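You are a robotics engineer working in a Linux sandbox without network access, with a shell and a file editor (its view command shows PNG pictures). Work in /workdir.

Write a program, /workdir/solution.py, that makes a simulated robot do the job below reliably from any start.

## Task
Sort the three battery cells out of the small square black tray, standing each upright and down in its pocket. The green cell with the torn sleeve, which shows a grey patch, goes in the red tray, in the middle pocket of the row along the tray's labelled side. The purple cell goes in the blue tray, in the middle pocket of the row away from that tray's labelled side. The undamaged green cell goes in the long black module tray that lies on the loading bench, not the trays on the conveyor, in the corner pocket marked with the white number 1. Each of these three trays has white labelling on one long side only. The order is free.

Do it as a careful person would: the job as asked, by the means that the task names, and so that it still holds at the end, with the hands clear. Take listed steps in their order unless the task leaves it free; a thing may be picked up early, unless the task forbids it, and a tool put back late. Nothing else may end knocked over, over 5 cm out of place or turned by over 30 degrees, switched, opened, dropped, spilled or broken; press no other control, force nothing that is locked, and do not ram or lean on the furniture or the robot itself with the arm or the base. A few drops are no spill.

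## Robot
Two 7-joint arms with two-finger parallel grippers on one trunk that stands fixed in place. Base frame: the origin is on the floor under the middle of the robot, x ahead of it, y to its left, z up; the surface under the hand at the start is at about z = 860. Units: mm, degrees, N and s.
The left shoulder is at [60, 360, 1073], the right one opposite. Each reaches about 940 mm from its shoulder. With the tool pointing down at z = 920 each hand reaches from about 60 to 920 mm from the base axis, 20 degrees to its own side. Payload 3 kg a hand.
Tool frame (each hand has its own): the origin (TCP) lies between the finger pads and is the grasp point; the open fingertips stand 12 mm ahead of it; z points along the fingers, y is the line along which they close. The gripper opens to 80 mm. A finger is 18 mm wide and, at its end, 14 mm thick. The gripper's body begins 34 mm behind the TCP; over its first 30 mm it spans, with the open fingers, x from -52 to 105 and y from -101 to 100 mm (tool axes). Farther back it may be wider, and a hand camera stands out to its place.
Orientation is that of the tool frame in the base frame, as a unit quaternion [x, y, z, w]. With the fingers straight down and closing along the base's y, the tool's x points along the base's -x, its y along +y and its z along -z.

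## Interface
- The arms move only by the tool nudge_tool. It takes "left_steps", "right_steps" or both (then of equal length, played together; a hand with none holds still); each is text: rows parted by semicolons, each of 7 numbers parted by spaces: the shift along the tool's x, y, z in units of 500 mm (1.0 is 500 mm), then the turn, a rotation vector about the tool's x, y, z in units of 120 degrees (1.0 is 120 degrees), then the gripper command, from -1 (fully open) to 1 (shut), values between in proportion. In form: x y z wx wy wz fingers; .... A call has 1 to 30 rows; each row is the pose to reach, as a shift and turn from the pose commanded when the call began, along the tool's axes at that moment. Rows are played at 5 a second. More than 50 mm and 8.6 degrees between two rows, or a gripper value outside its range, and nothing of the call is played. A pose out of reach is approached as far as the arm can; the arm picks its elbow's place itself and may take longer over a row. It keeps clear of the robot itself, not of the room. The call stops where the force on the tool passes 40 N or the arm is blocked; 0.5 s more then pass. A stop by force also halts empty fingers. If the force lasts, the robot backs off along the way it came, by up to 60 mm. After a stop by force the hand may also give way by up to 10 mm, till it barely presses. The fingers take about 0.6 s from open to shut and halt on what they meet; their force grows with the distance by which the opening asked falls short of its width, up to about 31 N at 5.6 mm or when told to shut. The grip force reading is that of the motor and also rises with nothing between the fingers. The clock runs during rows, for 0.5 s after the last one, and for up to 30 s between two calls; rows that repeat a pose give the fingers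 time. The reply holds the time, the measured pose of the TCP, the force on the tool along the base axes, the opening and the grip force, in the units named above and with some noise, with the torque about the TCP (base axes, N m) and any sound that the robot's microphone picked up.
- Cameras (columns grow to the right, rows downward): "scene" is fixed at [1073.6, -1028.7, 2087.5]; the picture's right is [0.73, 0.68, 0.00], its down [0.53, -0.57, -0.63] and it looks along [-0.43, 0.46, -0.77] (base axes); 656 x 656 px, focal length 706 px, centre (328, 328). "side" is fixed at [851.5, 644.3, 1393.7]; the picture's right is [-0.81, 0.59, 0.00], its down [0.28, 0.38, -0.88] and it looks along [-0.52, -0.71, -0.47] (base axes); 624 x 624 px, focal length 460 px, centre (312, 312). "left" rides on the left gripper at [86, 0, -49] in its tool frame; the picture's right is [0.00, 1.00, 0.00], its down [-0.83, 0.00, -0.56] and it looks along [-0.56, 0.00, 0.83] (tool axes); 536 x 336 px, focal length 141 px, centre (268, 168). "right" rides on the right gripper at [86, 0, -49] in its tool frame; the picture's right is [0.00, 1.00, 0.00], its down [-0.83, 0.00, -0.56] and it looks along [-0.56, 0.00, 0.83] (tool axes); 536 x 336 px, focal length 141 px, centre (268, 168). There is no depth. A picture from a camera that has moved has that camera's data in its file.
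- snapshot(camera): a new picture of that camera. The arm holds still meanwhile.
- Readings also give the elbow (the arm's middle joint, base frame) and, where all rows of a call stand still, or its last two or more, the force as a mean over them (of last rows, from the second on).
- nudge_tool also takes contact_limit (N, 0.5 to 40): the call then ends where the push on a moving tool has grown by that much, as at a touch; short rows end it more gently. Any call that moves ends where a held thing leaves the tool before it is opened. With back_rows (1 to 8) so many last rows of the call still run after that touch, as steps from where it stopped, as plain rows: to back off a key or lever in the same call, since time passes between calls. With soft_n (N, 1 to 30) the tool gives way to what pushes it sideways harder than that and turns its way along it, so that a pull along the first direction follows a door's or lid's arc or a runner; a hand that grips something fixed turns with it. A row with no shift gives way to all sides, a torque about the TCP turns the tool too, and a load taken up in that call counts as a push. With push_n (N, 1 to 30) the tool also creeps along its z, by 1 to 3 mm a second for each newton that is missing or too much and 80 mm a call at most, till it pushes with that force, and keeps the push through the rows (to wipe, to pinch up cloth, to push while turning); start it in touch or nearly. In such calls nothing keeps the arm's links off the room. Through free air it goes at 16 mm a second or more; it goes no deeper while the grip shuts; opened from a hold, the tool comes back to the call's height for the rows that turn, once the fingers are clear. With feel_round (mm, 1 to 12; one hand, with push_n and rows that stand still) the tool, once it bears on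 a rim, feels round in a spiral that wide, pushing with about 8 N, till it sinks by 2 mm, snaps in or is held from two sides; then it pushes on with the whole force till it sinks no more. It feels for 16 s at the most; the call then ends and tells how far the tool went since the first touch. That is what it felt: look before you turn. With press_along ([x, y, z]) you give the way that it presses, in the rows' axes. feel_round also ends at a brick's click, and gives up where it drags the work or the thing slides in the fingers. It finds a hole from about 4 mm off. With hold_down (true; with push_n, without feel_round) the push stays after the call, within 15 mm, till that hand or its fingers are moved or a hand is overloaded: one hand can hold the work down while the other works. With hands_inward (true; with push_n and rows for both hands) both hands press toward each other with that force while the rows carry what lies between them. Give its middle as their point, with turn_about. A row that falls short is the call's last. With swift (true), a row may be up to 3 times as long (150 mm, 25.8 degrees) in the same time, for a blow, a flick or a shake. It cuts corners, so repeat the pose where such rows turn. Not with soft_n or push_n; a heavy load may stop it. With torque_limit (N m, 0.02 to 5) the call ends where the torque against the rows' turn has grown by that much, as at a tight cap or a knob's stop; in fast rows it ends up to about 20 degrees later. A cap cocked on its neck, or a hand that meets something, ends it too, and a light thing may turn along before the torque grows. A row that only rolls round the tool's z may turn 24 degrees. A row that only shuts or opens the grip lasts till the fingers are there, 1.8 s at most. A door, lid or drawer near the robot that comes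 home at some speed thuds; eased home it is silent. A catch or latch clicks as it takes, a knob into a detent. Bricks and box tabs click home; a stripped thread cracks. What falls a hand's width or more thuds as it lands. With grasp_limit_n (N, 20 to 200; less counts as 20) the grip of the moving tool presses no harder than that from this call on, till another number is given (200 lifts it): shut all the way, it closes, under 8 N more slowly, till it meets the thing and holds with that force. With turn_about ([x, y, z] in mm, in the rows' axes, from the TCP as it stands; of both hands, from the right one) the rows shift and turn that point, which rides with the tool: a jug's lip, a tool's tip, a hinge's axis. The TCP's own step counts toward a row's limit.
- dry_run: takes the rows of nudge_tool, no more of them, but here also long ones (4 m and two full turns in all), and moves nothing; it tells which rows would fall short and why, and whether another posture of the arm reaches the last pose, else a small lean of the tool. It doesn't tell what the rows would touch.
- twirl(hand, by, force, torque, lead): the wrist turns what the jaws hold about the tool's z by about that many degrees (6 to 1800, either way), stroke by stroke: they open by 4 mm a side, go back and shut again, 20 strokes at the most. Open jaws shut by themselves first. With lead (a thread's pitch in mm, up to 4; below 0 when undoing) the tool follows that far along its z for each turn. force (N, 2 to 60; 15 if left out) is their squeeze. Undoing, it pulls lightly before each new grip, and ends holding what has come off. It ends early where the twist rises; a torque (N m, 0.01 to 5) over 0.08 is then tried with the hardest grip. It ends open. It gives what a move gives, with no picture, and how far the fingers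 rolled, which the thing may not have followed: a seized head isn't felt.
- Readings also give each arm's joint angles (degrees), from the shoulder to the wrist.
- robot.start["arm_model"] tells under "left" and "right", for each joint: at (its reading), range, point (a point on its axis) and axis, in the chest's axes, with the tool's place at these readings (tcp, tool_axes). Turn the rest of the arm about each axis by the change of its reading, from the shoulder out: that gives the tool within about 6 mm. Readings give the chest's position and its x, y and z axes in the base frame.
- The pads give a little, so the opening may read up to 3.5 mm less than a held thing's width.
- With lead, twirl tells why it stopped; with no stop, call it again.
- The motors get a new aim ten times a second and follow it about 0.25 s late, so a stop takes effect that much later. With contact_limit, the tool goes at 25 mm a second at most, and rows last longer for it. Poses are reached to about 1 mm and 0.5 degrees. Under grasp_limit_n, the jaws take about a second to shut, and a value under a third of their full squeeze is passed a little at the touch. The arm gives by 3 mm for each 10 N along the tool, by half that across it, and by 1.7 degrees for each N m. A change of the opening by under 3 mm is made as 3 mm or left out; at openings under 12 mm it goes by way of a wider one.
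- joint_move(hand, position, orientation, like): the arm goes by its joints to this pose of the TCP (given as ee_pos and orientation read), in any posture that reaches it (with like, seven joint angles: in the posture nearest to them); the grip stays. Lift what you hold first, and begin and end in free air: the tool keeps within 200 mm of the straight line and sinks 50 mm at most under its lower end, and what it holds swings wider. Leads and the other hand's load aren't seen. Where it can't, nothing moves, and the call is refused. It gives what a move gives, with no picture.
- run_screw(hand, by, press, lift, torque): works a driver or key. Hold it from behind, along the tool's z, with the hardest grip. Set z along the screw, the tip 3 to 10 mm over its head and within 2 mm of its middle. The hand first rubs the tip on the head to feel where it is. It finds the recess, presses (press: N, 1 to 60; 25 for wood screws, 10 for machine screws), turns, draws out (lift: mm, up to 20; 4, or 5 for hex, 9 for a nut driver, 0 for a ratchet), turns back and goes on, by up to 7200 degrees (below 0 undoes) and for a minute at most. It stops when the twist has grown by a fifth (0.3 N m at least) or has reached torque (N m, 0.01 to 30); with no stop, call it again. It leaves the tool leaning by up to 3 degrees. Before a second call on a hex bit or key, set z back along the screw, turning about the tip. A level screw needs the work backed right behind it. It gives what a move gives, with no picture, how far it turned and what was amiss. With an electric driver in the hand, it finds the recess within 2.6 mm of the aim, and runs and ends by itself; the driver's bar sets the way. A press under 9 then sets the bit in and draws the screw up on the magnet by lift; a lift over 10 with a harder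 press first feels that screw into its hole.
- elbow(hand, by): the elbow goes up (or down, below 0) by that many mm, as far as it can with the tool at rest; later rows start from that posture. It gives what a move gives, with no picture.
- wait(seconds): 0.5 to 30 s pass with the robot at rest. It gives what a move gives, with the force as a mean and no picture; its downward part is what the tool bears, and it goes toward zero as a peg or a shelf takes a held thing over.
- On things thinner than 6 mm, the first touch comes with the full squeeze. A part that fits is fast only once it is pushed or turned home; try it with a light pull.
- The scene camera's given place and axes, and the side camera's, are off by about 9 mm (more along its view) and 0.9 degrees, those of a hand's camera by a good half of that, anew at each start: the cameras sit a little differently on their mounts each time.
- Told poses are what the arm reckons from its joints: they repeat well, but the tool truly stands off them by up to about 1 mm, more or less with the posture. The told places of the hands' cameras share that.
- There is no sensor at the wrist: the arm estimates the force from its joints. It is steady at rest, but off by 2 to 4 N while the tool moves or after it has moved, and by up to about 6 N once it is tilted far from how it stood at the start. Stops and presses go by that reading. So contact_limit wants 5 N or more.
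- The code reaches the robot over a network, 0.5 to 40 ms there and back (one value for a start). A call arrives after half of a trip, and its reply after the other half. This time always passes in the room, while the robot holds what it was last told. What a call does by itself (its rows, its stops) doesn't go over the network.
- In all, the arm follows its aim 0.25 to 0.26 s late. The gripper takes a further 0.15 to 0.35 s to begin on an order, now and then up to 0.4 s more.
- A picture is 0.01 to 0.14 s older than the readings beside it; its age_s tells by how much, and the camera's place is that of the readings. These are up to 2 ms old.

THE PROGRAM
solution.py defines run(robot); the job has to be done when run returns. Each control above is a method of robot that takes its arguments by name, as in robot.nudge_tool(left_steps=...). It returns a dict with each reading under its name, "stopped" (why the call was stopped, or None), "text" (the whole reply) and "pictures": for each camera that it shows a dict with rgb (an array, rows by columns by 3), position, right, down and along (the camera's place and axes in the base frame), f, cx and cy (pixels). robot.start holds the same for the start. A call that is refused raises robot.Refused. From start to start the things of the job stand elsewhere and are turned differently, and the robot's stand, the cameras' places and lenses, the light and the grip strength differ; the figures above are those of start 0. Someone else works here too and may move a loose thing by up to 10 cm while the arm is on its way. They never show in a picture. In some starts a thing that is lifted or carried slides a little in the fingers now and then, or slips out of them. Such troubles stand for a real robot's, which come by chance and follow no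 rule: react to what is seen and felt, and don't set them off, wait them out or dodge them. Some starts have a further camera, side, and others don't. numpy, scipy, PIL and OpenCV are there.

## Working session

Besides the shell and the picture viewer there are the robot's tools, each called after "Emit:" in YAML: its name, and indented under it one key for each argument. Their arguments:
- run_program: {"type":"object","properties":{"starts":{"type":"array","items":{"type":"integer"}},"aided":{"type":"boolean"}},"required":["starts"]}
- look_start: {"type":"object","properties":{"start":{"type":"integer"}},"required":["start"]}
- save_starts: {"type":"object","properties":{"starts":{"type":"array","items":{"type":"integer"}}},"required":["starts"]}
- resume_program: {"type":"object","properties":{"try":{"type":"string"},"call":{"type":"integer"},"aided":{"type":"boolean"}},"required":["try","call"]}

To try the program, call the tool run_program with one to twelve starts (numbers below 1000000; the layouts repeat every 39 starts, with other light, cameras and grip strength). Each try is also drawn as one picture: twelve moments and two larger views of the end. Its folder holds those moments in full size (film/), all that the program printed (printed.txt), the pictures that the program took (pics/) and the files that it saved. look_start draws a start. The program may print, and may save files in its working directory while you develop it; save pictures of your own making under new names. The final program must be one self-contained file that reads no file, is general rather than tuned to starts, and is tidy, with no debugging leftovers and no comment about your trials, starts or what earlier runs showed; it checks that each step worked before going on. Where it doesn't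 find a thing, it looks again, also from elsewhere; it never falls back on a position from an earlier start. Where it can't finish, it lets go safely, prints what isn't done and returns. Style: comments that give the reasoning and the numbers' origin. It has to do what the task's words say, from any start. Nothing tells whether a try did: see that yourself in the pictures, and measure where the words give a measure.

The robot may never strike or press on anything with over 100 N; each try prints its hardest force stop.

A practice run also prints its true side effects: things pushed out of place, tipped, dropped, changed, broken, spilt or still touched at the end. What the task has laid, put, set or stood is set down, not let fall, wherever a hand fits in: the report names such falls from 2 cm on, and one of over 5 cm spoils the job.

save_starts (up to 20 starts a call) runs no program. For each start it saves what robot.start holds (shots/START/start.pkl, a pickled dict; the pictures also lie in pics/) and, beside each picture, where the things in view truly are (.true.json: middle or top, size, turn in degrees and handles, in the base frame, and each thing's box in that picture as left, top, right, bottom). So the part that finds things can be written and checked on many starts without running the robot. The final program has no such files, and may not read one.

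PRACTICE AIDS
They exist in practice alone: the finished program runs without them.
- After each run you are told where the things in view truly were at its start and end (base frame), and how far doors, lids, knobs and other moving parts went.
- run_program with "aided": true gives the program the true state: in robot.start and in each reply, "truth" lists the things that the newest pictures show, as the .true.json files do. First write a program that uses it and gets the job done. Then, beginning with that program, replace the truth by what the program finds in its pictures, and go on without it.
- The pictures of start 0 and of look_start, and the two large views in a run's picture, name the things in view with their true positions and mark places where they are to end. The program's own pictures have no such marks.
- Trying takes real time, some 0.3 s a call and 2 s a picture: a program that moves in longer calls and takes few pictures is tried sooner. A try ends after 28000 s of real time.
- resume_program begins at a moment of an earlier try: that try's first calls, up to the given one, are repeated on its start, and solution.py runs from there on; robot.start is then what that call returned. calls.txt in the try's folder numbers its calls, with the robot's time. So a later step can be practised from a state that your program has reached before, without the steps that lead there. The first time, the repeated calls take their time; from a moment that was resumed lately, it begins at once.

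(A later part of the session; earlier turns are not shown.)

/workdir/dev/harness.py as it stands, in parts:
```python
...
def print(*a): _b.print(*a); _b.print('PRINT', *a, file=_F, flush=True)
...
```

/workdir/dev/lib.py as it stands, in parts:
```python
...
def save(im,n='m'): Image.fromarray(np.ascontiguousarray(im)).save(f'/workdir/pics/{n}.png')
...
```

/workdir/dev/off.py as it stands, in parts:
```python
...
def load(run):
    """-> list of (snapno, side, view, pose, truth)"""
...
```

```bash
cd /workdir && sed -n 830,1200p solution.py
```

```text
            for rough in lookalikes(tray):
                for view in views:
                    view.set_mount([0, 0, along, 0, 0, 0])
                if fit_tray(views, [sight_tray([view], rough, self.others(tray)) for view in views], calibrate=True):
                    return views[0].mount
        return None

    def refine(self, view, tray, pocket, leeway):
        """Measure a tray from close by, where one pocket looks like the next; so it may not have moved far."""
        fitted = fit_tray([view], [tray])
        near = fitted is not None and np.linalg.norm(fitted.place(pocket, 0) - tray.place(pocket, 0)) < leeway
        return near and self.update(tray, fitted)

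    def update(self, tray, fitted):
        if fitted is None:
            return False
        for job in self.jobs:       # cells in a tray go where it goes
            if job.cell and job.resting and tray.covers(job.cell.centre):
                job.cell.centre = fitted.place(tray.local(job.cell.centre), job.cell.centre[2])
        tray.centre, tray.yaw = fitted.centre, fitted.yaw
        return True

    def clear_space(self, view):
        """Strike out the space through which a view sees the bare bench, a tray, or the floor before the bench."""
        rgb = cv2.GaussianBlur(view.rgb, (0, 0), 1.0)
        light = np.log(rgb.mean(axis=2) + 0.05)
        even = (np.hypot(*np.gradient(light)) < 0.014) & (np.abs(light) < 0.5) & (view.seen > 0)
        even &= np.abs(np.log((rgb[..., 0] + 0.05) / (rgb[..., 2] + 0.05))) < 0.09      # the floor is warmer
        patches, _ = ndimage.label(ndimage.binary_erosion(even, iterations=2))
        ground = view.ground()
        # Machine housings and a brightly lit floor are as grey as the bench, but no tray lies on them.
        foremost = min(tray.corners[:, 0].min() for tray in self.trays)
        by_trays = (self.surface(ground, 60) > BENCH) & (ground[..., 0] > foremost + 50)
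        counts = np.bincount(patches[by_trays], minlength=1)
        bench = np.isin(patches, 1 + np.flatnonzero(counts[1:] > 30))
        places = at_height(self.places, BENCH)
        votes = view.sample(np.where(bench, 2, -1).astype(np.float32), places)      # it is often hidden or shaded
        self.bare += np.nan_to_num(votes) * (view.steepness(places) > STEEP)
        self.front = min(self.places[np.argmax(np.sum(self.bare > 0, axis=1) > 30), 0, 0], foremost)
        clear = ndimage.binary_dilation(bench, iterations=4) | view.sleeves | (ground[..., 0] < self.front + 20)
        clear |= self.surface(ground, 25) > BENCH       # with the shade round a tray
        image = cv2.medianBlur(clear.astype(np.float32), 5)
        for solid, z in zip(self.solid, self.levels):
            solid &= ~(view.sample(image, at_height(self.places, z)) > 0.5)
        heights = BENCH + 15 * np.cumprod(self.solid, axis=0).sum(axis=0)     # nothing floats
        self.clutter = ndimage.maximum_filter(np.where(self.places[..., 0] < self.front, BENCH, heights), 3)

    def surface(self, points, margin=0.0):
        """Height of the tray or bench under the points."""
        heights = np.full(np.shape(points)[:-1], BENCH)
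        for tray in self.trays:
            if tray.centre is not None:
                heights = np.maximum(heights, tray.top * tray.covers(points, margin))
        return heights

    def clash(self, points, spared=None):
        """How far the points reach into things. What is known counts 1000 times what is only suspected."""
        depth = np.clip(self.surface(points, 1.0) - points[:, 2], 0, 10)
        for job in self.jobs:
            if job.cell and job.resting and job is not spared:
                offsets = points - job.cell.centre
                along = np.clip(offsets @ job.cell.axis, -CELL_LENGTH / 2, CELL_LENGTH / 2)
                distances = np.linalg.norm(offsets - np.outer(along, job.cell.axis), axis=1)
                depth += np.maximum(CELL_RADIUS + 4 - distances, 0)
        index = np.clip(np.round((points[:, :2] - self.places[0, 0]) / self.STEP), 0, np.array(self.bare.shape) - 1)
        return 1000 * depth.sum() + np.clip(self.clutter[tuple(index.astype(int).T)] - points[:, 2], 0, 10).sum()

    def other_cells(self, view, job):
        mask = np.zeros(view.seen.shape, bool)
        for other in self.jobs:
            if other is not job and other.resting and other.cell.colour == job.cell.colour:
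                if (other.cell.centre - view.origin) @ view.axes[:, 2] > 40:
                    mask |= view.outline(other.cell.rims(), 5)
        return mask

    def sightings(self, view, job):
        """Places where the view shows the colour of the job's cell, the nearest to its last place first."""
        mask = view.sleeve_mask(job.cell.colour) & ~self.other_cells(view, job) & (view.seen > 0)
        _, _, stats, middles = cv2.connectedComponentsWithStats(mask.astype(np.uint8))
        places = view.on_plane(middles[1:], BENCH + 25)
        areas = stats[1:, cv2.CC_STAT_AREA] * ((places - view.origin) @ view.axes[:, 2] / view.focal) ** 2
        # Between its grey patch and its glaring end, the torn cell shows as little as 120 mm2 of green.
        places = places[(areas > 90) & (view.steepness(places) > 0.4) & (places[:, 0] > self.front - 40)]
        return sorted(places, key=lambda place: np.linalg.norm(place - job.cell.centre))

    def measure_cell(self, views, job):
        """Fit the job's cell to the views; tell whether it was there and still."""
        sightings = [self.sightings(view, job) for view in views]
        job.resting = False
        if not all(sightings):
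            return False
        job.cell = replace(job.cell, centre=sightings[-1][0])
        hulls = [sleeve_hull(view, job.cell.colour, view.outline(cube(places[0], 45)), self.other_cells(view, job))
                 for view, places in zip(views, sightings)]
        if all(hull is not None for hull in hulls):
            cell = self.cell_in_pocket(views, hulls, job.cell) or self.loose_cell(views, hulls, job.cell)
            job.cell, job.resting = cell or job.cell, cell is not None
        return job.resting

    def cell_in_pocket(self, views, hulls, rough):
        """The cell standing right down in a pocket near the rough one, if its silhouettes show just that."""
        def mismatch(tray, cell):
            return max(np.abs(hull_misses(view, hull, cell, tray.top)).mean() for view, hull in zip(views, hulls))

        cells = [(tray, cell_in(tray, pocket, rough.colour)) for tray in self.trays
                 for pocket in tray.pockets[np.linalg.norm(tray.pockets - tray.local(rough.centre), axis=1) < 80]]
        best = min(cells, key=lambda pair: mismatch(*pair), default=None)
        return best[1] if best and mismatch(*best) < 1.8 and abs(head_offset(views, best[1])) < 7 else None

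    def loose_cell(self, views, hulls, rough):
        """The cell in any pose. Its distance is what the pictures tell worst, so it is put on what lies under it."""
        cell, miss = fit_resting_cell(views, hulls, rough)
        points, surface = cell.skin(), self.surface(cell.centre)
        gap = np.min(points[:, 2] - self.surface(points, -3))
        if miss > 1.2 or not -15 < gap < 50:
            return None
        # The free fit is good to 9 degrees and 6 mm, or 11 mm along the axis of a standing cell.
        # A cell that leans on a tray slopes by 18 degrees or more.
        slope, height = abs(90 - cell.tilt), cell.centre[2] - surface
        if slope < 12 and abs(height - CELL_RADIUS) < 7 or slope > 80 and -7 < height - CELL_LENGTH / 2 < 16:
            return settled_cell(views, hulls, cell, surface)
        sight = np.mean([view.origin for view in views], axis=0) - cell.centre
        if -4 < gap < 8:        # beyond that it is sunk in a pocket's mouth, or lies on some other thing
            cell.centre = cell.centre - gap * sight / sight[2]
        return replace(cell, axis=cell.axis if cell.axis[2] >= 0 else -cell.axis)

    def strike_out(self, place):
        """Take back that there is bare bench at a place."""
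        self.bare[np.linalg.norm(self.places - place[:2], axis=-1) < 80] = -np.inf

    def free_spots(self):
        """Places on the bare bench, each with the room round it."""
        bare = ndimage.binary_closing(self.bare > 0, iterations=2) & (self.surface(self.places) == BENCH)
        room = self.STEP * ndimage.distance_transform_edt(bare & (self.places[..., 0] > self.front))[::3, ::3]
        return self.places[::3, ::3][room > 20], room[room > 20]


# ----------------------------------------------------------------- the job

GRIP_HEIGHT = 44.0      # over the foot: in the deepest pocket, 22 mm, the fingertips stay 10 mm clear
END_GRIP = 22.0         # from the cell's middle: the pads, 18 mm wide, are still wholly on it
CLEARANCE = 15.0        # of the hand and a carried cell over things
SLIDE = 33.0            # from the fingertips to the cell's head: so far it can slide down and still be held
SIDE_OPENING = 44.0     # leaves 13 mm on each side of a cell
TIGHT_OPENING = 26.0    # leaves 4 mm, for a cell that lies close to something
CARRY_SPEED = 60.0      # mm/s, gentle with a damaged cell
EASY_REACH = 455.0      # from the shoulder; within 45 mm of this, the arm can also lay the tool on its side
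TRAY_ENDS = [(0, -180), (0, 180)]       # spots on the module tray from over which its end and both sides show
OVERVIEW = BENCH + 320  # from here one picture takes in an arm's half of the bench
LEAN = 21.0             # pitched further with the camera down, the gripper's body meets the bench
SIDEWAYS = 74.0         # the same for a pitch with the camera up, holding a standing cell by its top
RING = 1.35             # between the ring contrasts of a cell's two ends
ALL_ROUND = np.arange(-180, 180, 15)


def upright_pitch(held):
    """The tool's pitch at which a cell, given in the tool's frame, is upright."""
    return np.degrees(np.arctan2(held.axis[0], -held.axis[2]))


def holding(held, centre, yaw, pitch):
    """The pose of the tool that has the held cell's centre at a place."""
    return Pose(centre - Pose(np.zeros(3), yaw, pitch).place(held.centre), yaw, pitch)


def resting_pitches(held):
    """The pitches at which a held cell can be put down, each with the cell's tilt then, the least tilt first."""
    if abs(held.axis[1]) > 0.7:     # held by its ends, it stays level
        return [(0.0, 90)]
    pitches = [(wrapped(upright_pitch(held) + tilt), abs(tilt)) for tilt in (0, 90, -90, 180)]
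    return [(pitch, tilt) for pitch, tilt in pitches if -LEAN <= pitch <= (LEAN if tilt == 90 else SIDEWAYS)]


def clears_bench(held, pitch, opening):
    """Whether, at this pitch, the held cell comes down on the bench before the hand does."""
    pose = Pose(np.zeros(3), 0.0, pitch)
    return pose.place(held.rims())[:, 2].min() < pose.place(np.concatenate([BODY, *finger_boxes(opening)]))[:, 2].min()


class Sorter:
    """Looks, plans and moves, with one arm at a time."""

    def __init__(self, robot):
        self.robot = robot
        self.arms = [Arm(robot, side) for side in ("left", "right")]
        self.scene = Scene()
        self.blocked = []       # grasps on the way to which the hand has met something

    # Getting about

    def clash(self, poses, opening, held=None, spared=None):
        shape = np.concatenate([BODY, *finger_boxes(opening), *([held.rims()] if held else [])])
        return self.scene.clash(np.concatenate([pose.place(shape) for pose in poses]), spared)

    def route(self, arm, goal):
        """Up and across to over the goal, by the lowest and straightest way that is clear."""
        # From high up, the arm comes down on its way, as it reaches less far up there.
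        level = min(max(arm.pose.position[2], goal.position[2]), BENCH + 145)
        across = at_height(turned([0, 1], heading(goal.position - arm.pose.position)), 0.0)
        # A cell is rather carried round things than over them: should it slip, it must not fall far.
        ways = [((30 if arm.held else 1) * rise + abs(aside) / 15, rise, aside, share)
                for rise in (0, 8, 16, 30, 55, 90, 140) for aside in (0, 50, -50, 100, -100)
                for share in ((0.5, 0.15, 0.85) if aside and arm.held else (0.5,))]
        best = (np.inf, None)
        for cost, rise, aside, share in sorted(ways):
            if cost > best[0]:
                break
            first, last = (pose.raised(max(level + rise - pose.position[2], 0)) for pose in (arm.pose, goal))
            # The arm reaches few places with the tool on its side, so it travels with it near upright.
            start, end = (replace(pose, pitch=min(pose.pitch, LEAN)) for pose in (first, last))
            line = arm.steps([start, end], 10, 8)
            bend = line[int(share * len(line))]
            stops = [first, start, replace(bend, position=bend.position + aside * across), end, last]
            if arm.held and aside and stops[2].position[0] < self.scene.front + 40:
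                continue
            if rise:
                cost += arm.strain(first) + arm.strain(last) - arm.strain(arm.pose) - arm.strain(goal)
            cost += self.clash([pose.raised(3 - CLEARANCE) for pose in arm.steps(stops, 12, 8)], arm.width, arm.held)
            if cost < best[0]:
                best = (cost, stops)
        return best[1]

    def go(self, arm, goal):
        if arm.held:
            self.carry(arm, goal)
        else:
            arm.move(*self.route(arm, goal), goal)

    def carry(self, arm, goal):
        """Take the held cell to the goal, and look at it before each tray on the way and every 30 mm over it.

        A cell that slides down catches on a tray and drags it along, with too little force to be felt.
        Once it has slid, the hand goes on so high that it cannot catch.
        """
        def may_catch(pose):
            rims = pose.place(held.rims())
            return self.scene.clash(at_height(rims, max(rims[:, 2].min() - SLIDE, BENCH))) > 0

        held, poses = arm.held, arm.steps(self.route(arm, goal), 10, 7.5)
        leg, lift = [], 0.0
        for pose, following in zip(poses, poses[1:]):
            leg.append(pose.raised(lift))
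            if not lift and np.linalg.norm((pose.position - arm.pose.position)[:2]) > 25 and may_catch(following):
                arm.move(*leg, speed=CARRY_SPEED)
                if not self.check_hold(arm, arm.look()) or np.linalg.norm(arm.held.centre - held.centre) > 6:
                    lift = SLIDE + 5 - CLEARANCE
                leg = [pose.raised(lift)]
        arm.move(*leg, poses[-1].raised(lift), speed=CARRY_SPEED)
        arm.touch(goal.raised(lift), 25)

    def park(self, arm, ahead=330.0, aside=260.0):
        """Take a hand high up before its own shoulder, out of the other's way."""
        goal = Pose(at_height(arm.shoulder + [ahead, np.sign(arm.shoulder[1]) * aside, 0], OVERVIEW), 0.0)
        if np.linalg.norm(arm.pose.position - goal.position) > 10:
            self.go(arm, goal)

    def choose(self, options, wanted):
        """Of options (cost, arm, pose, ...), the cheapest that touches nothing known and that the arm reaches."""
        options = sorted((option for option in options if option[0] < 1000), key=lambda option: option[0])
        for cost, arm, pose, *rest in options[:40]:
            self.park(self.arms[arm is self.arms[0]])
            if arm.reaches(pose):
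                return arm, pose, *rest
        raise Trouble(f"there is no room or reach to {wanted}")

    def arm_for(self, place):
        """The nearer arm, unless the place is too near for it (225 mm) and the other one gets there (770 mm)."""
        return min(self.arms, key=lambda arm: arm.distance(place) if arm.distance(place) > 225 else 770)

    # Looking

    def look(self, arm, poses):
        """A picture from the best of some poses, each given with its cost."""
        _, pose = self.choose([(cost + arm.strain(pose) + self.clash([pose.raised(-CLEARANCE)], arm.width, arm.held),
                                arm, pose) for cost, pose in poses], "look")
        self.go(arm, pose)
        view = arm.look()
        self.scene.clear_space(view)
        return view

    def look_down(self, arm, place, twists, lowest=145):
        """Pictures of a place from above, with the camera swung round it."""
        bearing = arm.bearing(place)
        twists = sorted(twists, reverse=bool(arm.twist(arm.pose) > 0))
        spots = [((back + rise) / 4, at_height(place[:2] - turned([back, 0], bearing), BENCH + rise))
                 for back in (-80, -40, 0, 40, 80, 130) for rise in (lowest, 185, 230)]
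        return [self.look(arm, [(cost, Pose(spot, bearing + twist)) for cost, spot in spots]) for twist in twists]

    def look_from(self, point, side, distance):
        """A picture of a point from about the given side and distance, some 45 degrees from above."""
        poses = []
        for aside, skew, rise in lattice([0, 25, -25], [0, 35, -35, 70, -70], [1.0, 1.3, 1.7]).reshape(-1, 3):
            camera = point + distance * at_height(turned([1, 0], side + aside), rise)
            yaw = side + aside + 180 + skew
            poses.append((abs(aside) / 3 + abs(skew) / 10 + 40 * rise, Pose(Pose(camera, yaw).place(-CAMERA), yaw)))
        return self.look(self.arm_for(point), poses)

    def overviews(self):
        """Pictures of the bench from high up, two at a time, from ever other places."""
        for ahead, aside in ((340, 60), (480, -160), (480, 330), (220, -100)):
            views = []
            for arm in self.arms:
                self.park(arm, ahead, aside)
                views.append(arm.look())
            yield views

    def survey(self):
        """Find the trays, and on them how each camera really sits on its hand."""
        views = [arm.view(self.robot.start) for arm in self.arms]
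        for more in self.overviews():
            views += more
            missing = self.scene.find_trays(views)
            if not missing:
                break
        else:
            raise Trouble("not found: " + ", ".join(missing))
        for view in views:
            self.scene.clear_space(view)
        for arm in self.arms:
            self.calibrate(arm)

    def calibrate(self, arm):
        """Measure the camera on the nearest tray that serves; the long one is last, as only its end is in view."""
        module, *small = self.scene.trays
        targets = sorted(((tray, tray.centre) for tray in small), key=lambda target: arm.distance(target[1]))
        targets.append((module, min(module.place(TRAY_ENDS, BENCH), key=arm.distance)))
        for tray, place in targets:
            with suppress(Trouble):
                views = self.look_down(arm, place, [0], 185) + self.look_down(arm, place, (-80, 0, 80), 105)
                mount = self.scene.calibrate(views, tray)
                if mount is not None:
                    arm.mount = mount
                    self.scene.locate(views, tray)
                    return
        raise Trouble(f"the {arm.side} camera could not be measured")

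    def locate(self, arm, tray, spot=(0, 0)):
        """Measure a tray from above a spot on it; gives the pictures."""
        for twists in ((-45, 45), (0, 90), (-90, 0)):
            views = self.look_down(arm, tray.place(spot, tray.top), twists)
            if self.scene.locate(views, tray):
                return views
        raise Trouble(f"the {tray.name} is not where it was")

    def identify_cells(self):
        """Find the three cells, and look round the green ones till one shows its grey patch."""
        square = self.scene.square
        arm, views = self.arm_for(square.centre), []
        for spot in ((0, 0), (40, 40), (-40, -40)):
            views = self.locate(arm, square, spot)
            greens, purples = (standing_cells(views, square, colour) for colour in ("green", "purple"))
            if (len(greens), len(purples)) == (2, 1):
                break
        else:
            raise Trouble("the square tray does not show two green cells and a purple one")
        torn, purple, sound = self.scene.jobs
        (torn.cell, sound.cell), purple.cell = greens, purples[0]
        for _ in range(8):
            shares = np.array([bare_sectors(views, cell) for cell in greens])
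            bare = np.sum(shares > 0.4, axis=1)
            if bare.max() >= bare.min() + 5:        # the patch spans up to 18 sectors, a glint one or two
                torn.cell, sound.cell = greens[bare.argmax()], greens[bare.argmin()]
                return
            promise = ndimage.uniform_filter1d(np.isnan(shares) + 3.0 * (shares > 0.4), 9, axis=1, mode="wrap")
            which, sector = np.unravel_index(promise.argmax(), promise.shape)
            views.append(self.look_from(greens[which].centre, heading(CIRCLE[sector]), 130))
        raise Trouble("neither green cell shows a grey patch")

    def find_labelled_side(self, tray):
        """Look at the long sides and turn the tray's frame so that +x is the labelled one."""
        for vote in (self.number_votes if tray.colour == "black" else self.sticker_votes)(tray):
```

```bash
cd /workdir && sed -n 1200,1540p solution.py; for d in runs/025_start*; do echo $d; grep -i "thud\|stopp\|left the\|contact" $d/calls.txt | cut -c1-160 | head -3; done | head -60
```

```text
        for vote in (self.number_votes if tray.colour == "black" else self.sticker_votes)(tray):
            if vote:
                tray.yaw += 0 if vote > 0 else 180
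                return
        raise Trouble(f"the labelling of the {tray.name} cannot be made out")

    def number_votes(self, tray):
        """From over ever more spots of the module tray, which side shows numbers; 0 while that is not clear."""
        arm, counts = self.arm_for(tray.centre), np.zeros(2)
        ends = sorted(TRAY_ENDS, key=lambda end: abs(arm.distance(tray.place(end, 0)) - EASY_REACH))
        for spot in np.concatenate([np.add(ends, [aside, 0]) for aside in (0, 70, -70)]):
            with suppress(Trouble):
                for view in self.locate(arm, tray, spot):
                    counts += [count_numbers(view, tray, side) for side in (1, -1)]
                ahead, behind = counts
                yield int(ahead >= 2 * behind + 3) - int(behind >= 2 * ahead + 3)

    def sticker_votes(self, tray):
        """From before each long wall in turn, the nearer first, which side has the stickers; 0 if that is not clear."""
        arm = self.arm_for(tray.centre)
        near = np.sign(tray.local(arm.shoulder)[0]) or 1
        for side, distance in ((near, 130), (-near, 130), (near, 100), (-near, 100)):
            with suppress(Trouble):
                self.locate(arm, tray)
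                wall = tray.place([side * tray.size[0] / 2, 0], (BENCH + tray.top) / 2)
                yield side * sticker_vote(self.look_from(wall, tray.yaw + 90 - 90 * side, distance), tray, side)

    def inspect(self, job):
        """Measure the cell from close by, following it if it is off its last place; tell whether it is there."""
        for twists in ((-45, 45), (-75, 15), (-15, 75), (-100, -10), (10, 100)):
            place = job.cell.centre
            # The arm that is to take the cell measures it best, as its camera's error then cancels.
            arm = self.owner(job) if self.owner(job).distance(place) < 800 else self.arm_for(place)
            views = self.look_down(arm, place, twists)
            for tray in self.scene.trays:       # a cell that has fallen may lie by a tray that was moved 100 mm
                if tray.covers(place, 40 if job.resting else 100):
                    self.scene.locate(views, tray)
            if self.scene.measure_cell(views, job) and np.linalg.norm((job.cell.centre - place)[:2]) < 50:
                return True
            if not any(self.scene.sightings(view, job) for view in views):
                break
        return False

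    def find(self, job):
        """Find the cell wherever it has got to, and which way round it is."""
        expected = job.cell.axis * job.resting
        if not (self.inspect(job) or self.search(job)):
            raise Trouble("it is nowhere to be seen on the bench")
        cell = job.cell
        other_way = replace(cell, axis=-cell.axis)
        if cell.tilt > 75:          # either end may be hidden by a tray, so both are looked at
            turned_over = self.ring_shown(cell, [0]) > self.ring_shown(other_way, [0])
        elif abs(cell.axis @ expected) > 0.9:
            turned_over = cell.axis @ expected < 0
        else:                       # a cell that falls into a pocket has no room to turn over
            sunk = cell.foot[2] < self.scene.surface(cell.foot) - 8
            turned_over = not sunk and self.ring_shown(cell, [0, 60, -60]) > RING
        job.cell = other_way if turned_over else cell

    def ring_shown(self, cell, asides):
        """The least ring contrast of the cell's head from some sides; glare comes from one side only."""
        side = heading(cell.axis) if cell.tilt > 15 else self.arm_for(cell.centre).bearing(cell.centre) + 180
        contrasts = []
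        for aside in asides:
            with suppress(Trouble):
                contrasts.append(ring_contrast(self.look_from(cell.head, side + aside, 85), cell))
        return min(filter(np.isfinite, contrasts), default=RING)

    def search(self, job):
        """Look over the whole bench for the cell's colour and inspect what shows; tell whether it was found."""
        last = job.cell
        for views in self.overviews():
            job.cell = last
            for place in [place for view in views for place in self.scene.sightings(view, job)[:2]]:
                job.cell = replace(last, centre=place)
                if self.arm_for(place).distance(place) < 900 and self.inspect(job):
                    return True
        return False

    # Handling

    def owner(self, job):
        """The arm that is to set the cell in; the other one can only put it down within that arm's reach."""
        return self.arm_for(job.tray.place(job.pocket, BENCH))

    def grasps(self, arm, cell):
        """Poses and openings for taking a cell by its sides or, if it lies, by its ends."""
        standing = abs(cell.axis[2]) > 0.995
        yaws = arm.bearing(cell.centre) + ALL_ROUND if standing else heading(cell.axis) + np.array([0, 180])
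        for yaw, pitch, opening in lattice(yaws, range(-20, 71, 10), [SIDE_OPENING, TIGHT_OPENING]).reshape(-1, 3):
            ahead = Pose(cell.centre, yaw, pitch).axes[:, 2]
            slant = ahead @ cell.axis
            if abs(slant) > 0.8:
                shift = -np.sign(slant) * (GRIP_HEIGHT - CELL_LENGTH / 2)
                yield Pose(cell.centre + shift * cell.axis, yaw, pitch), opening
                continue
            # Across the cell, the pads take it 7 mm short of their middle; so the tips clear what it lies on.
            for shift in END_GRIP * (np.linspace(-1, 1, 3) if standing else np.linspace(-1.5, 1.5, 13)):
                yield Pose(cell.centre + shift * cell.axis - 7 * unit(ahead - slant * cell.axis), yaw, pitch), opening
        if abs(cell.axis[2]) < 0.15:
            for turn, pitch, aside in lattice([-90, 90], [0, -20], [0, 4, -4, 7, -7]).reshape(-1, 3):
                yaw = heading(cell.axis) + turn
                offset = at_height(turned([aside, 0], yaw), 7.0 if pitch else 6.0)      # the tips clear the bench
                yield Pose(cell.centre + offset, yaw, pitch), FULLY_OPEN

    def ready_to_seat(self, job, arm, held):
        return arm is self.owner(job) and abs(held.axis[1]) < 0.7 and abs(upright_pitch(held)) <= LEAN

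    def seatings(self, job, arm, held):
        """Poses, each with its cost, that have a held cell upright and down in its pocket."""
        centre = job.tray.place(job.pocket, job.tray.floor + CELL_LENGTH / 2)
        poses = [holding(held, centre, yaw, upright_pitch(held)) for yaw in arm.pose.yaw + ALL_ROUND]
        return [(arm.strain(pose) + self.clash([pose], SIDE_OPENING, spared=job), pose) for pose in poses]

    def grasp_options(self, job, arm):
        """The arm's grasps after which the cell can be put down; those that leave a regrasp to do cost the most."""
        seat_costs = {}
        for pose, opening in self.grasps(arm, job.cell):
            held = pose.to_tool(job.cell)
            tilts = [tilt for pitch, tilt in resting_pitches(held) if clears_bench(held, pitch, opening)]
            if not tilts:
                continue
            if self.ready_to_seat(job, arm, held):
                lean = round(upright_pitch(held))
                if lean not in seat_costs:
                    seat_costs[lean] = min(cost for cost, _ in self.seatings(job, arm, held))
                cost = abs(lean) + seat_costs[lean]
            else:
                cost = 300 + 2 * tilts[0] + 50 * (arm is not self.owner(job))
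            cost += {SIDE_OPENING: 0, TIGHT_OPENING: 60, FULLY_OPEN: 100}[opening]
            cost += 20 * max(abs(held.centre @ held.axis) - END_GRIP, 0)        # the pads overhang the cell's end
            cost += (np.linalg.norm((job.cell.centre - pose.position)[:2]) + abs(pose.pitch)) / 4       # less droop
            cost += 100 * sum(np.abs(pose.place(BODY) - other.place(BODY)).max() < 30 for other in self.blocked)
            cost += self.clash([pose.raised(1)], opening, spared=job)           # the tips may just touch a tray
            yield cost + arm.strain(pose), arm, pose, opening

    def pick(self, job):
        """Take the cell and lift it clear of the trays; gives the arm."""
        cell = job.cell
        options = [option for arm in self.arms for option in self.grasp_options(job, arm)]
        arm, pose, opening = self.choose(options, "grasp the cell")
        self.go(arm, pose.raised(cell.rims()[:, 2].max() + 32 - pose.position[2]))
        view = arm.look()
        hull = sleeve_hull(view, cell.colour, view.outline(cell.rims()), self.scene.other_cells(view, job))
        if hull is None or np.median(np.abs(hull_misses(view, hull, cell, self.scene.surface(cell.centre)))) > 4:
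            raise Trouble("the cell has moved")
        arm.grip(opening)
        if arm.touch(pose.raised(6), 25) or arm.touch(pose) and arm.pose.position[2] > pose.position[2] + 3:
            self.blocked.append(pose)
            raise Trouble("the hand has met something on its way to the cell")
        arm.grip(0)
        # The pads give, so the opening reads up to 3.5 mm less than the width.
        if abs(arm.width + 1.5 - (CELL_LENGTH if opening == FULLY_OPEN else 2 * CELL_RADIUS)) > 3:
            raise Trouble("the fingers have not closed on the cell")
        arm.held, job.resting = arm.pose.to_tool(cell), False
        arm.held.centre[1] = 0
        if opening != FULLY_OPEN:       # the pads have squared it up
            arm.held.axis = unit(arm.held.axis * [1, 0, 1])
        arm.move(arm.pose.raised(self.scene.surface(cell.rims(), 5).max() + CLEARANCE - cell.rims()[:, 2].min()),
                 speed=CARRY_SPEED)
        self.check_hold(arm, arm.look())
        if np.linalg.norm(arm.held.centre - pose.to_tool(cell).centre) > CLEARANCE:
            # It has not come clear and hangs by its very end, so it is put back and taken anew.
            arm.touch(pose)
            self.release(job, arm)
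            raise Slip("the cell has slid in the fingers")
        return arm

    def check_hold(self, arm, view):
        """See whether the cell has slid in the fingers. Under 2 mm, the picture is less sure than the grasp."""
        expected = arm.pose.to_base(arm.held)
        if abs(unit(CAMERA) @ arm.held.axis) > 0.8:     # seen end on, its outline tells nothing
            return None
        cell = fit_held_cell(view, expected, arm.pose.position, self.scene.surface(expected.foot))
        if cell is not None:
            if np.linalg.norm((cell.foot - expected.foot) @ arm.axes[:, ::2]) > 2:
                arm.held = arm.pose.to_tool(cell)
        return cell

    def hover(self, job, arm, leeway):
        """Bring the cell upright over its pocket and measure both in one picture."""
        tray = job.tray
        for _ in range(4):
            def over_pocket(yaw, z):
                return holding(arm.held, tray.place(job.pocket, z + CELL_LENGTH / 2), yaw, upright_pitch(arm.held))

            _, pose = self.choose([(cost + abs(wrapped(pose.yaw - arm.pose.yaw)) / 8, arm, pose)
                                   for cost, pose in self.seatings(job, arm, arm.held)], "set the cell in")
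            self.go(arm, over_pocket(pose.yaw, tray.top + CLEARANCE))
            view = arm.look()
            cell = self.check_hold(arm, view)
            if not self.scene.refine(view, tray, job.pocket, leeway):
                self.locate(arm, tray, job.pocket)
                continue
            aim = over_pocket(pose.yaw, tray.top + 4)
            if np.linalg.norm((aim.position - arm.pose.position)[:2]) < 4:
                if cell is not None:
                    # Sideways the cell shows the camera's own error, which the pocket shares.
                    aim.position -= arm.axes[:, 1] * (arm.pose.to_tool(cell).foot[1] - arm.held.foot[1])
                return aim
        raise Trouble("the cell could not be lined up with its pocket")

    def seat(self, job, arm):
        """Lower the cell into its pocket, and let go only once it is seen to be down."""
        tray = job.tray
        for leeway in (4, 8, 8):        # feeling for the pocket may drag the tray a little
            aim = self.hover(job, arm, leeway)
            if not arm.touch(aim, 25):
                arm.touch(aim.raised(tray.floor - tray.top - 4 - 3))
            if arm.pose.to_base(arm.held).foot[2] > tray.floor + 4:
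                arm.feel_for_pocket()
            self.check_hold(arm, arm.look())
            if arm.pose.to_base(arm.held).foot[2] < tray.floor + 4:
                self.release(job, arm)
                return
            arm.move(arm.pose.raised(CLEARANCE), speed=CARRY_SPEED)
        raise Trouble("the cell does not go into its pocket")

    def set_down(self, job, arm):
        """Put the cell on the bare bench, as near upright as the grasp allows, where it is easy to take again."""
        held = arm.held
        spots, rooms = self.scene.free_spots()
        costs = np.linalg.norm(spots - arm.pose.position[:2], axis=1) / 15 + np.maximum(100 - rooms, 0) / 2
        costs += np.maximum(np.abs(arm.distance(spots) - EASY_REACH) - 45, 0)
        costs += np.maximum(self.owner(job).distance(spots) - 700, 0)
        for pitch, tilt in [*resting_pitches(held), (arm.pose.pitch, None)]:
            if tilt is not None and not clears_bench(held, pitch, arm.width + 26):
                continue
            height = BENCH - Pose(np.zeros(3), 0.0, pitch).place(held.rims() - held.centre)[:, 2].min()
            options = []
            for index in np.argsort(costs)[:60]:
                for twist in ALL_ROUND:
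                    pose = holding(held, at_height(spots[index], height), arm.bearing(spots[index]) + twist, pitch)
                    cost = costs[index] + arm.strain(pose) + self.clash([pose.raised(2)], arm.width + 26)
                    options.append((cost + (self.awkwardness(arm, pose.to_base(held)) if tilt == 90 else 0), arm, pose))
            try:
                _, pose = self.choose(options, "put the cell down")
            except Trouble:
                continue
            self.go(arm, pose.raised(CLEARANCE))
            # A standing cell may have slid up in the fingers; a lying one is 3 mm under their tips.
            if arm.touch(pose.raised(-6 if tilt == 90 else -15), 7):
                self.release(job, arm)
                return
            self.scene.strike_out(pose.to_base(held).centre)
            arm.move(pose.raised(CLEARANCE), speed=CARRY_SPEED)
            raise Trouble("the bench was not felt under the cell")
        raise Trouble("there is no place to put the cell down")

    def awkwardness(self, arm, cell):
        """A cost for the two poses that stand a lying cell up: taking it by its head, and pitching a quarter turn."""
        yaw = heading(cell.axis) + 180
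        poses = [Pose(cell.centre + END_GRIP * cell.axis + 8 * UP, yaw, -20.0), Pose(cell.centre + 50 * UP, yaw, 70.0)]
        return min(sum(map(arm.strain, poses)) + 3 * max(abs(arm.twist(poses[1])) - 40, 0)
                   + self.clash(poses, SIDE_OPENING), 500)

    def release(self, job, arm):
        """Open the fingers and draw them straight up, till their tips are clear of a cell that stands on a tray."""
        if arm.held:
            job.cell, job.resting, arm.held = arm.pose.to_base(arm.held), True, None
        arm.grip(min(max(arm.width + 14, SIDE_OPENING), FULLY_OPEN))
        arm.move(arm.pose.raised(np.clip(BENCH + 115 - arm.pose.position[2], 10, APPROACH)), speed=100)
        arm.grip(FULLY_OPEN)

    def free_hands(self, job):
        """After trouble, put down what is held and get the hands clear."""
        for arm in self.arms:
            if arm.held:
                with suppress(Trouble):
                    self.set_down(job, arm)
            if arm.held:
                with suppress(Trouble):
                    arm.touch(arm.pose.raised(BENCH - arm.pose.position[2]))
            if arm.opening < FULLY_OPEN:
                if not job.resting:
                    job.cell = replace(job.cell, centre=arm.pose.position)
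                with suppress(Trouble):
                    self.release(job, arm)

    def rest_arms(self):
        """Park both arms and take out of them whatever twisted posture they have got into."""
        for arm in self.arms:
            with suppress(Trouble):
                self.park(arm)
                arm.unwind()

    def sort(self, job):
        """Look, act and look again, till the cell is seen upright and down in its pocket."""
        self.find_labelled_side(job.tray)
        if job.tray.colour == "black":      # its pocket may be at the end that has not been looked at
            self.locate(self.owner(job), job.tray, job.pocket)
        troubles = Counter()
        for _ in range(60):     # a cell that has fallen on its head takes five rounds, and it may fall again
            try:
                self.find(job)
                if job.done:
                    return
                arm = self.pick(job)
                if self.ready_to_seat(job, arm, arm.held):
                    self.seat(job, arm)
                else:
                    self.set_down(job, arm)
            except FAILURES as trouble:
                self.free_hands(job)
                if not isinstance(trouble, Slip):
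                    self.rest_arms()
                    troubles[str(trouble)] += 1
                    if troubles[str(trouble)] == 3:
                        raise
                print(f"{job.name}: {trouble}; looking again")
        raise Trouble("too many tries")

    def attempt(self, step, *arguments):
        """Carry out a step; if it fails, bring the arms to rest and give the trouble."""
        try:
            step(*arguments)
        except FAILURES as trouble:
            self.rest_arms()
            return trouble
        return None


def run(robot):
    sorter = Sorter(robot)
    for step in (sorter.survey, sorter.identify_cells):
        trouble = sorter.attempt(step) and sorter.attempt(step)
        if trouble:
            print(f"No cell is sorted: {trouble}")
            return
    troubles = dict.fromkeys(sorter.scene.jobs, "not begun")
    for job in 3 * sorter.scene.jobs:       # a cell that is hemmed in may be free once the others are sorted
        if troubles[job]:
            troubles[job] = sorter.attempt(sorter.sort, job)
    for arm in sorter.arms:
        with suppress(Trouble):
            sorter.park(arm)
    for job, trouble in troubles.items():
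        print(f"Not done: the {job.name}: {trouble}" if trouble else f"The {job.name} stands in the {job.tray.name}.")
runs/025_start200
runs/025_start201
runs/025_start202
runs/025_start203
runs/025_start204
runs/025_start205
runs/025_start206
runs/025_start207
runs/025_start208
runs/025_start209
runs/025_start210
runs/025_start211
```

```bash
cd /workdir && grep -c "" runs/025_start*/printed.txt; grep -H "looking again\|Not done\|left the" runs/025_start*/printed.txt; echo; grep -c "feel_round" runs/025_start*/calls.txt; echo; cut -c1-150 runs/025_start207/calls.txt | sed -n '225,300p'; ls runs/025_start207/pics | tail -60 | grep png | tr '\n' ' '
```

```text
runs/025_start200/printed.txt:3
runs/025_start201/printed.txt:3
runs/025_start202/printed.txt:4
runs/025_start203/printed.txt:3
runs/025_start204/printed.txt:3
runs/025_start205/printed.txt:3
runs/025_start206/printed.txt:3
runs/025_start207/printed.txt:5
runs/025_start208/printed.txt:5
runs/025_start209/printed.txt:3
runs/025_start210/printed.txt:3
runs/025_start211/printed.txt:3
runs/025_start202/printed.txt:purple cell: the cell has slid in the fingers; looking again
runs/025_start207/printed.txt:torn green cell: the cell has slid in the fingers; looking again
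runs/025_start207/printed.txt:undamaged green cell: the cell does not go into its pocket; looking again
runs/025_start208/printed.txt:purple cell: the cell has slid in the fingers; looking again
runs/025_start208/printed.txt:undamaged green cell: the cell has slid in the fingers; looking again

runs/025_start200/calls.txt:0
runs/025_start201/calls.txt:0
runs/025_start202/calls.txt:0
runs/025_start203/calls.txt:0
runs/025_start204/calls.txt:0
runs/025_start205/calls.txt:0
runs/025_start206/calls.txt:0
runs/025_start207/calls.txt:0
runs/025_start208/calls.txt:0
runs/025_start209/calls.txt:0
runs/025_start210/calls.txt:0
runs/025_start211/calls.txt:0

225 251.8 s snapshot
226 253.1 s nudge_tool
227 255.6 s nudge_tool
228 256.7 s nudge_tool
229 258.2 s nudge_tool
230 259.3 s nudge_tool
231 260.4 s wait
232 260.4 s snapshot
233 260.4 s dry_run
234 261.8 s nudge_tool
235 262.8 s wait
236 262.8 s snapshot
237 266.4 s nudge_tool
238 267.1 s nudge_tool
239 268.1 s wait
240 268.1 s snapshot
241 270.2 s nudge_tool
242 275.4 s nudge_tool
243 276.4 s wait
244 276.4 s snapshot
245 277.4 s nudge_tool
246 277.4 s dry_run
247 278.3 s nudge_tool
248 279.0 s nudge_tool
249 280.0 s wait
250 280.0 s snapshot
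251 281.2 s nudge_tool
252 282.3 s nudge_tool
253 287.4 s nudge_tool
254 288.4 s wait
255 288.4 s snapshot
256 289.4 s nudge_tool
257 289.4 s dry_run
258 290.4 s nudge_tool
259 291.1 s nudge_tool
260 292.1 s wait
261 292.1 s snapshot
262 293.6 s nudge_tool
263 298.5 s nudge_tool
264 299.5 s wait
265 299.5 s snapshot
266 300.5 s nudge_tool
267 300.8 s dry_run
268 302.2 s nudge_tool
269 303.2 s wait
270 303.2 s snapshot
271 304.6 s nudge_tool
272 305.6 s wait
273 305.6 s snapshot
274 307.0 s nudge_tool
275 308.0 s wait
276 308.0 s snapshot
277 309.4 s nudge_tool
278 310.4 s wait
279 310.4 s snapshot
280 311.8 s nudge_tool
281 312.8 s wait
282 312.8 s snapshot
283 314.2 s nudge_tool
284 315.2 s wait
285 315.2 s snapshot
286 320.2 s nudge_tool
287 322.7 s nudge_tool
288 324.2 s nudge_tool
289 326.3 s nudge_tool
290 327.6 s nudge_tool
291 328.7 s nudge_tool
292 330.0 s nudge_tool
293 331.1 s joint_move
294 333.0 s nudge_tool
295 334.5 s joint_move
296 334.5 s dry_run
297 336.2 s nudge_tool
298 337.2 s wait
299 337.2 s snapshot
300 337.3 s dry_run
265_right.png 269_right.png 273_right.png 278_right.png 284_right.png 289_right.png 296_right.png 300_right.png 305_right.png 308_right.png 312_right.png 315_right.png 318_right.png 321_right.png 336_right.png 341_right.png 345_right.png 352_right.png 358_right.png 361_right.png 364_right.png 367_right.png 370_right.png 373_right.png 376_right.png 380_right.png 384_right.png 388_right.png 395_right.png 399_right.png 
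```

```bash
cd /workdir && python3 - <<'E'
import glob,json,os
from PIL import Image, ImageDraw
fs=sorted(glob.glob('runs/025_start207/pics/*_right.png'))
sel=[f for f in fs if 250<=int(os.path.basename(f)[:3])<=300]
print(sel)
W=Image.new('RGB',(4*400,2*440+0))
for k,f in enumerate(sel[-8:]):
    j=json.load(open(f[:-4]+'.json'))
    print(f, [round(v,1) for v in j.get('position')])
    im=Image.open(f).crop((168,100,368,320)).resize((400,440),Image.LANCZOS)
    ImageDraw.Draw(im).text((4,4),os.path.basename(f),fill='yellow')
    W.paste(im,(400*(k%4),440*(k//4)))
W.save('/tmp/s207.png')
E
```

```text
['runs/025_start207/pics/253_right.png', 'runs/025_start207/pics/257_right.png', 'runs/025_start207/pics/265_right.png', 'runs/025_start207/pics/269_right.png', 'runs/025_start207/pics/273_right.png', 'runs/025_start207/pics/278_right.png', 'runs/025_start207/pics/284_right.png', 'runs/025_start207/pics/289_right.png', 'runs/025_start207/pics/296_right.png', 'runs/025_start207/pics/300_right.png']
runs/025_start207/pics/265_right.png [311.5, -105.7, 985.5]
runs/025_start207/pics/269_right.png [302.3, -133.1, 986.4]
runs/025_start207/pics/273_right.png [261.8, -253.6, 1009.5]
runs/025_start207/pics/278_right.png [261.8, -254.4, 979.5]
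runs/025_start207/pics/284_right.png [265.0, -250.3, 1002.5]
runs/025_start207/pics/289_right.png [259.6, -255.9, 975.6]
runs/025_start207/pics/296_right.png [262.5, -252.2, 999.0]
runs/025_start207/pics/300_right.png [257.6, -254.8, 973.0]
```

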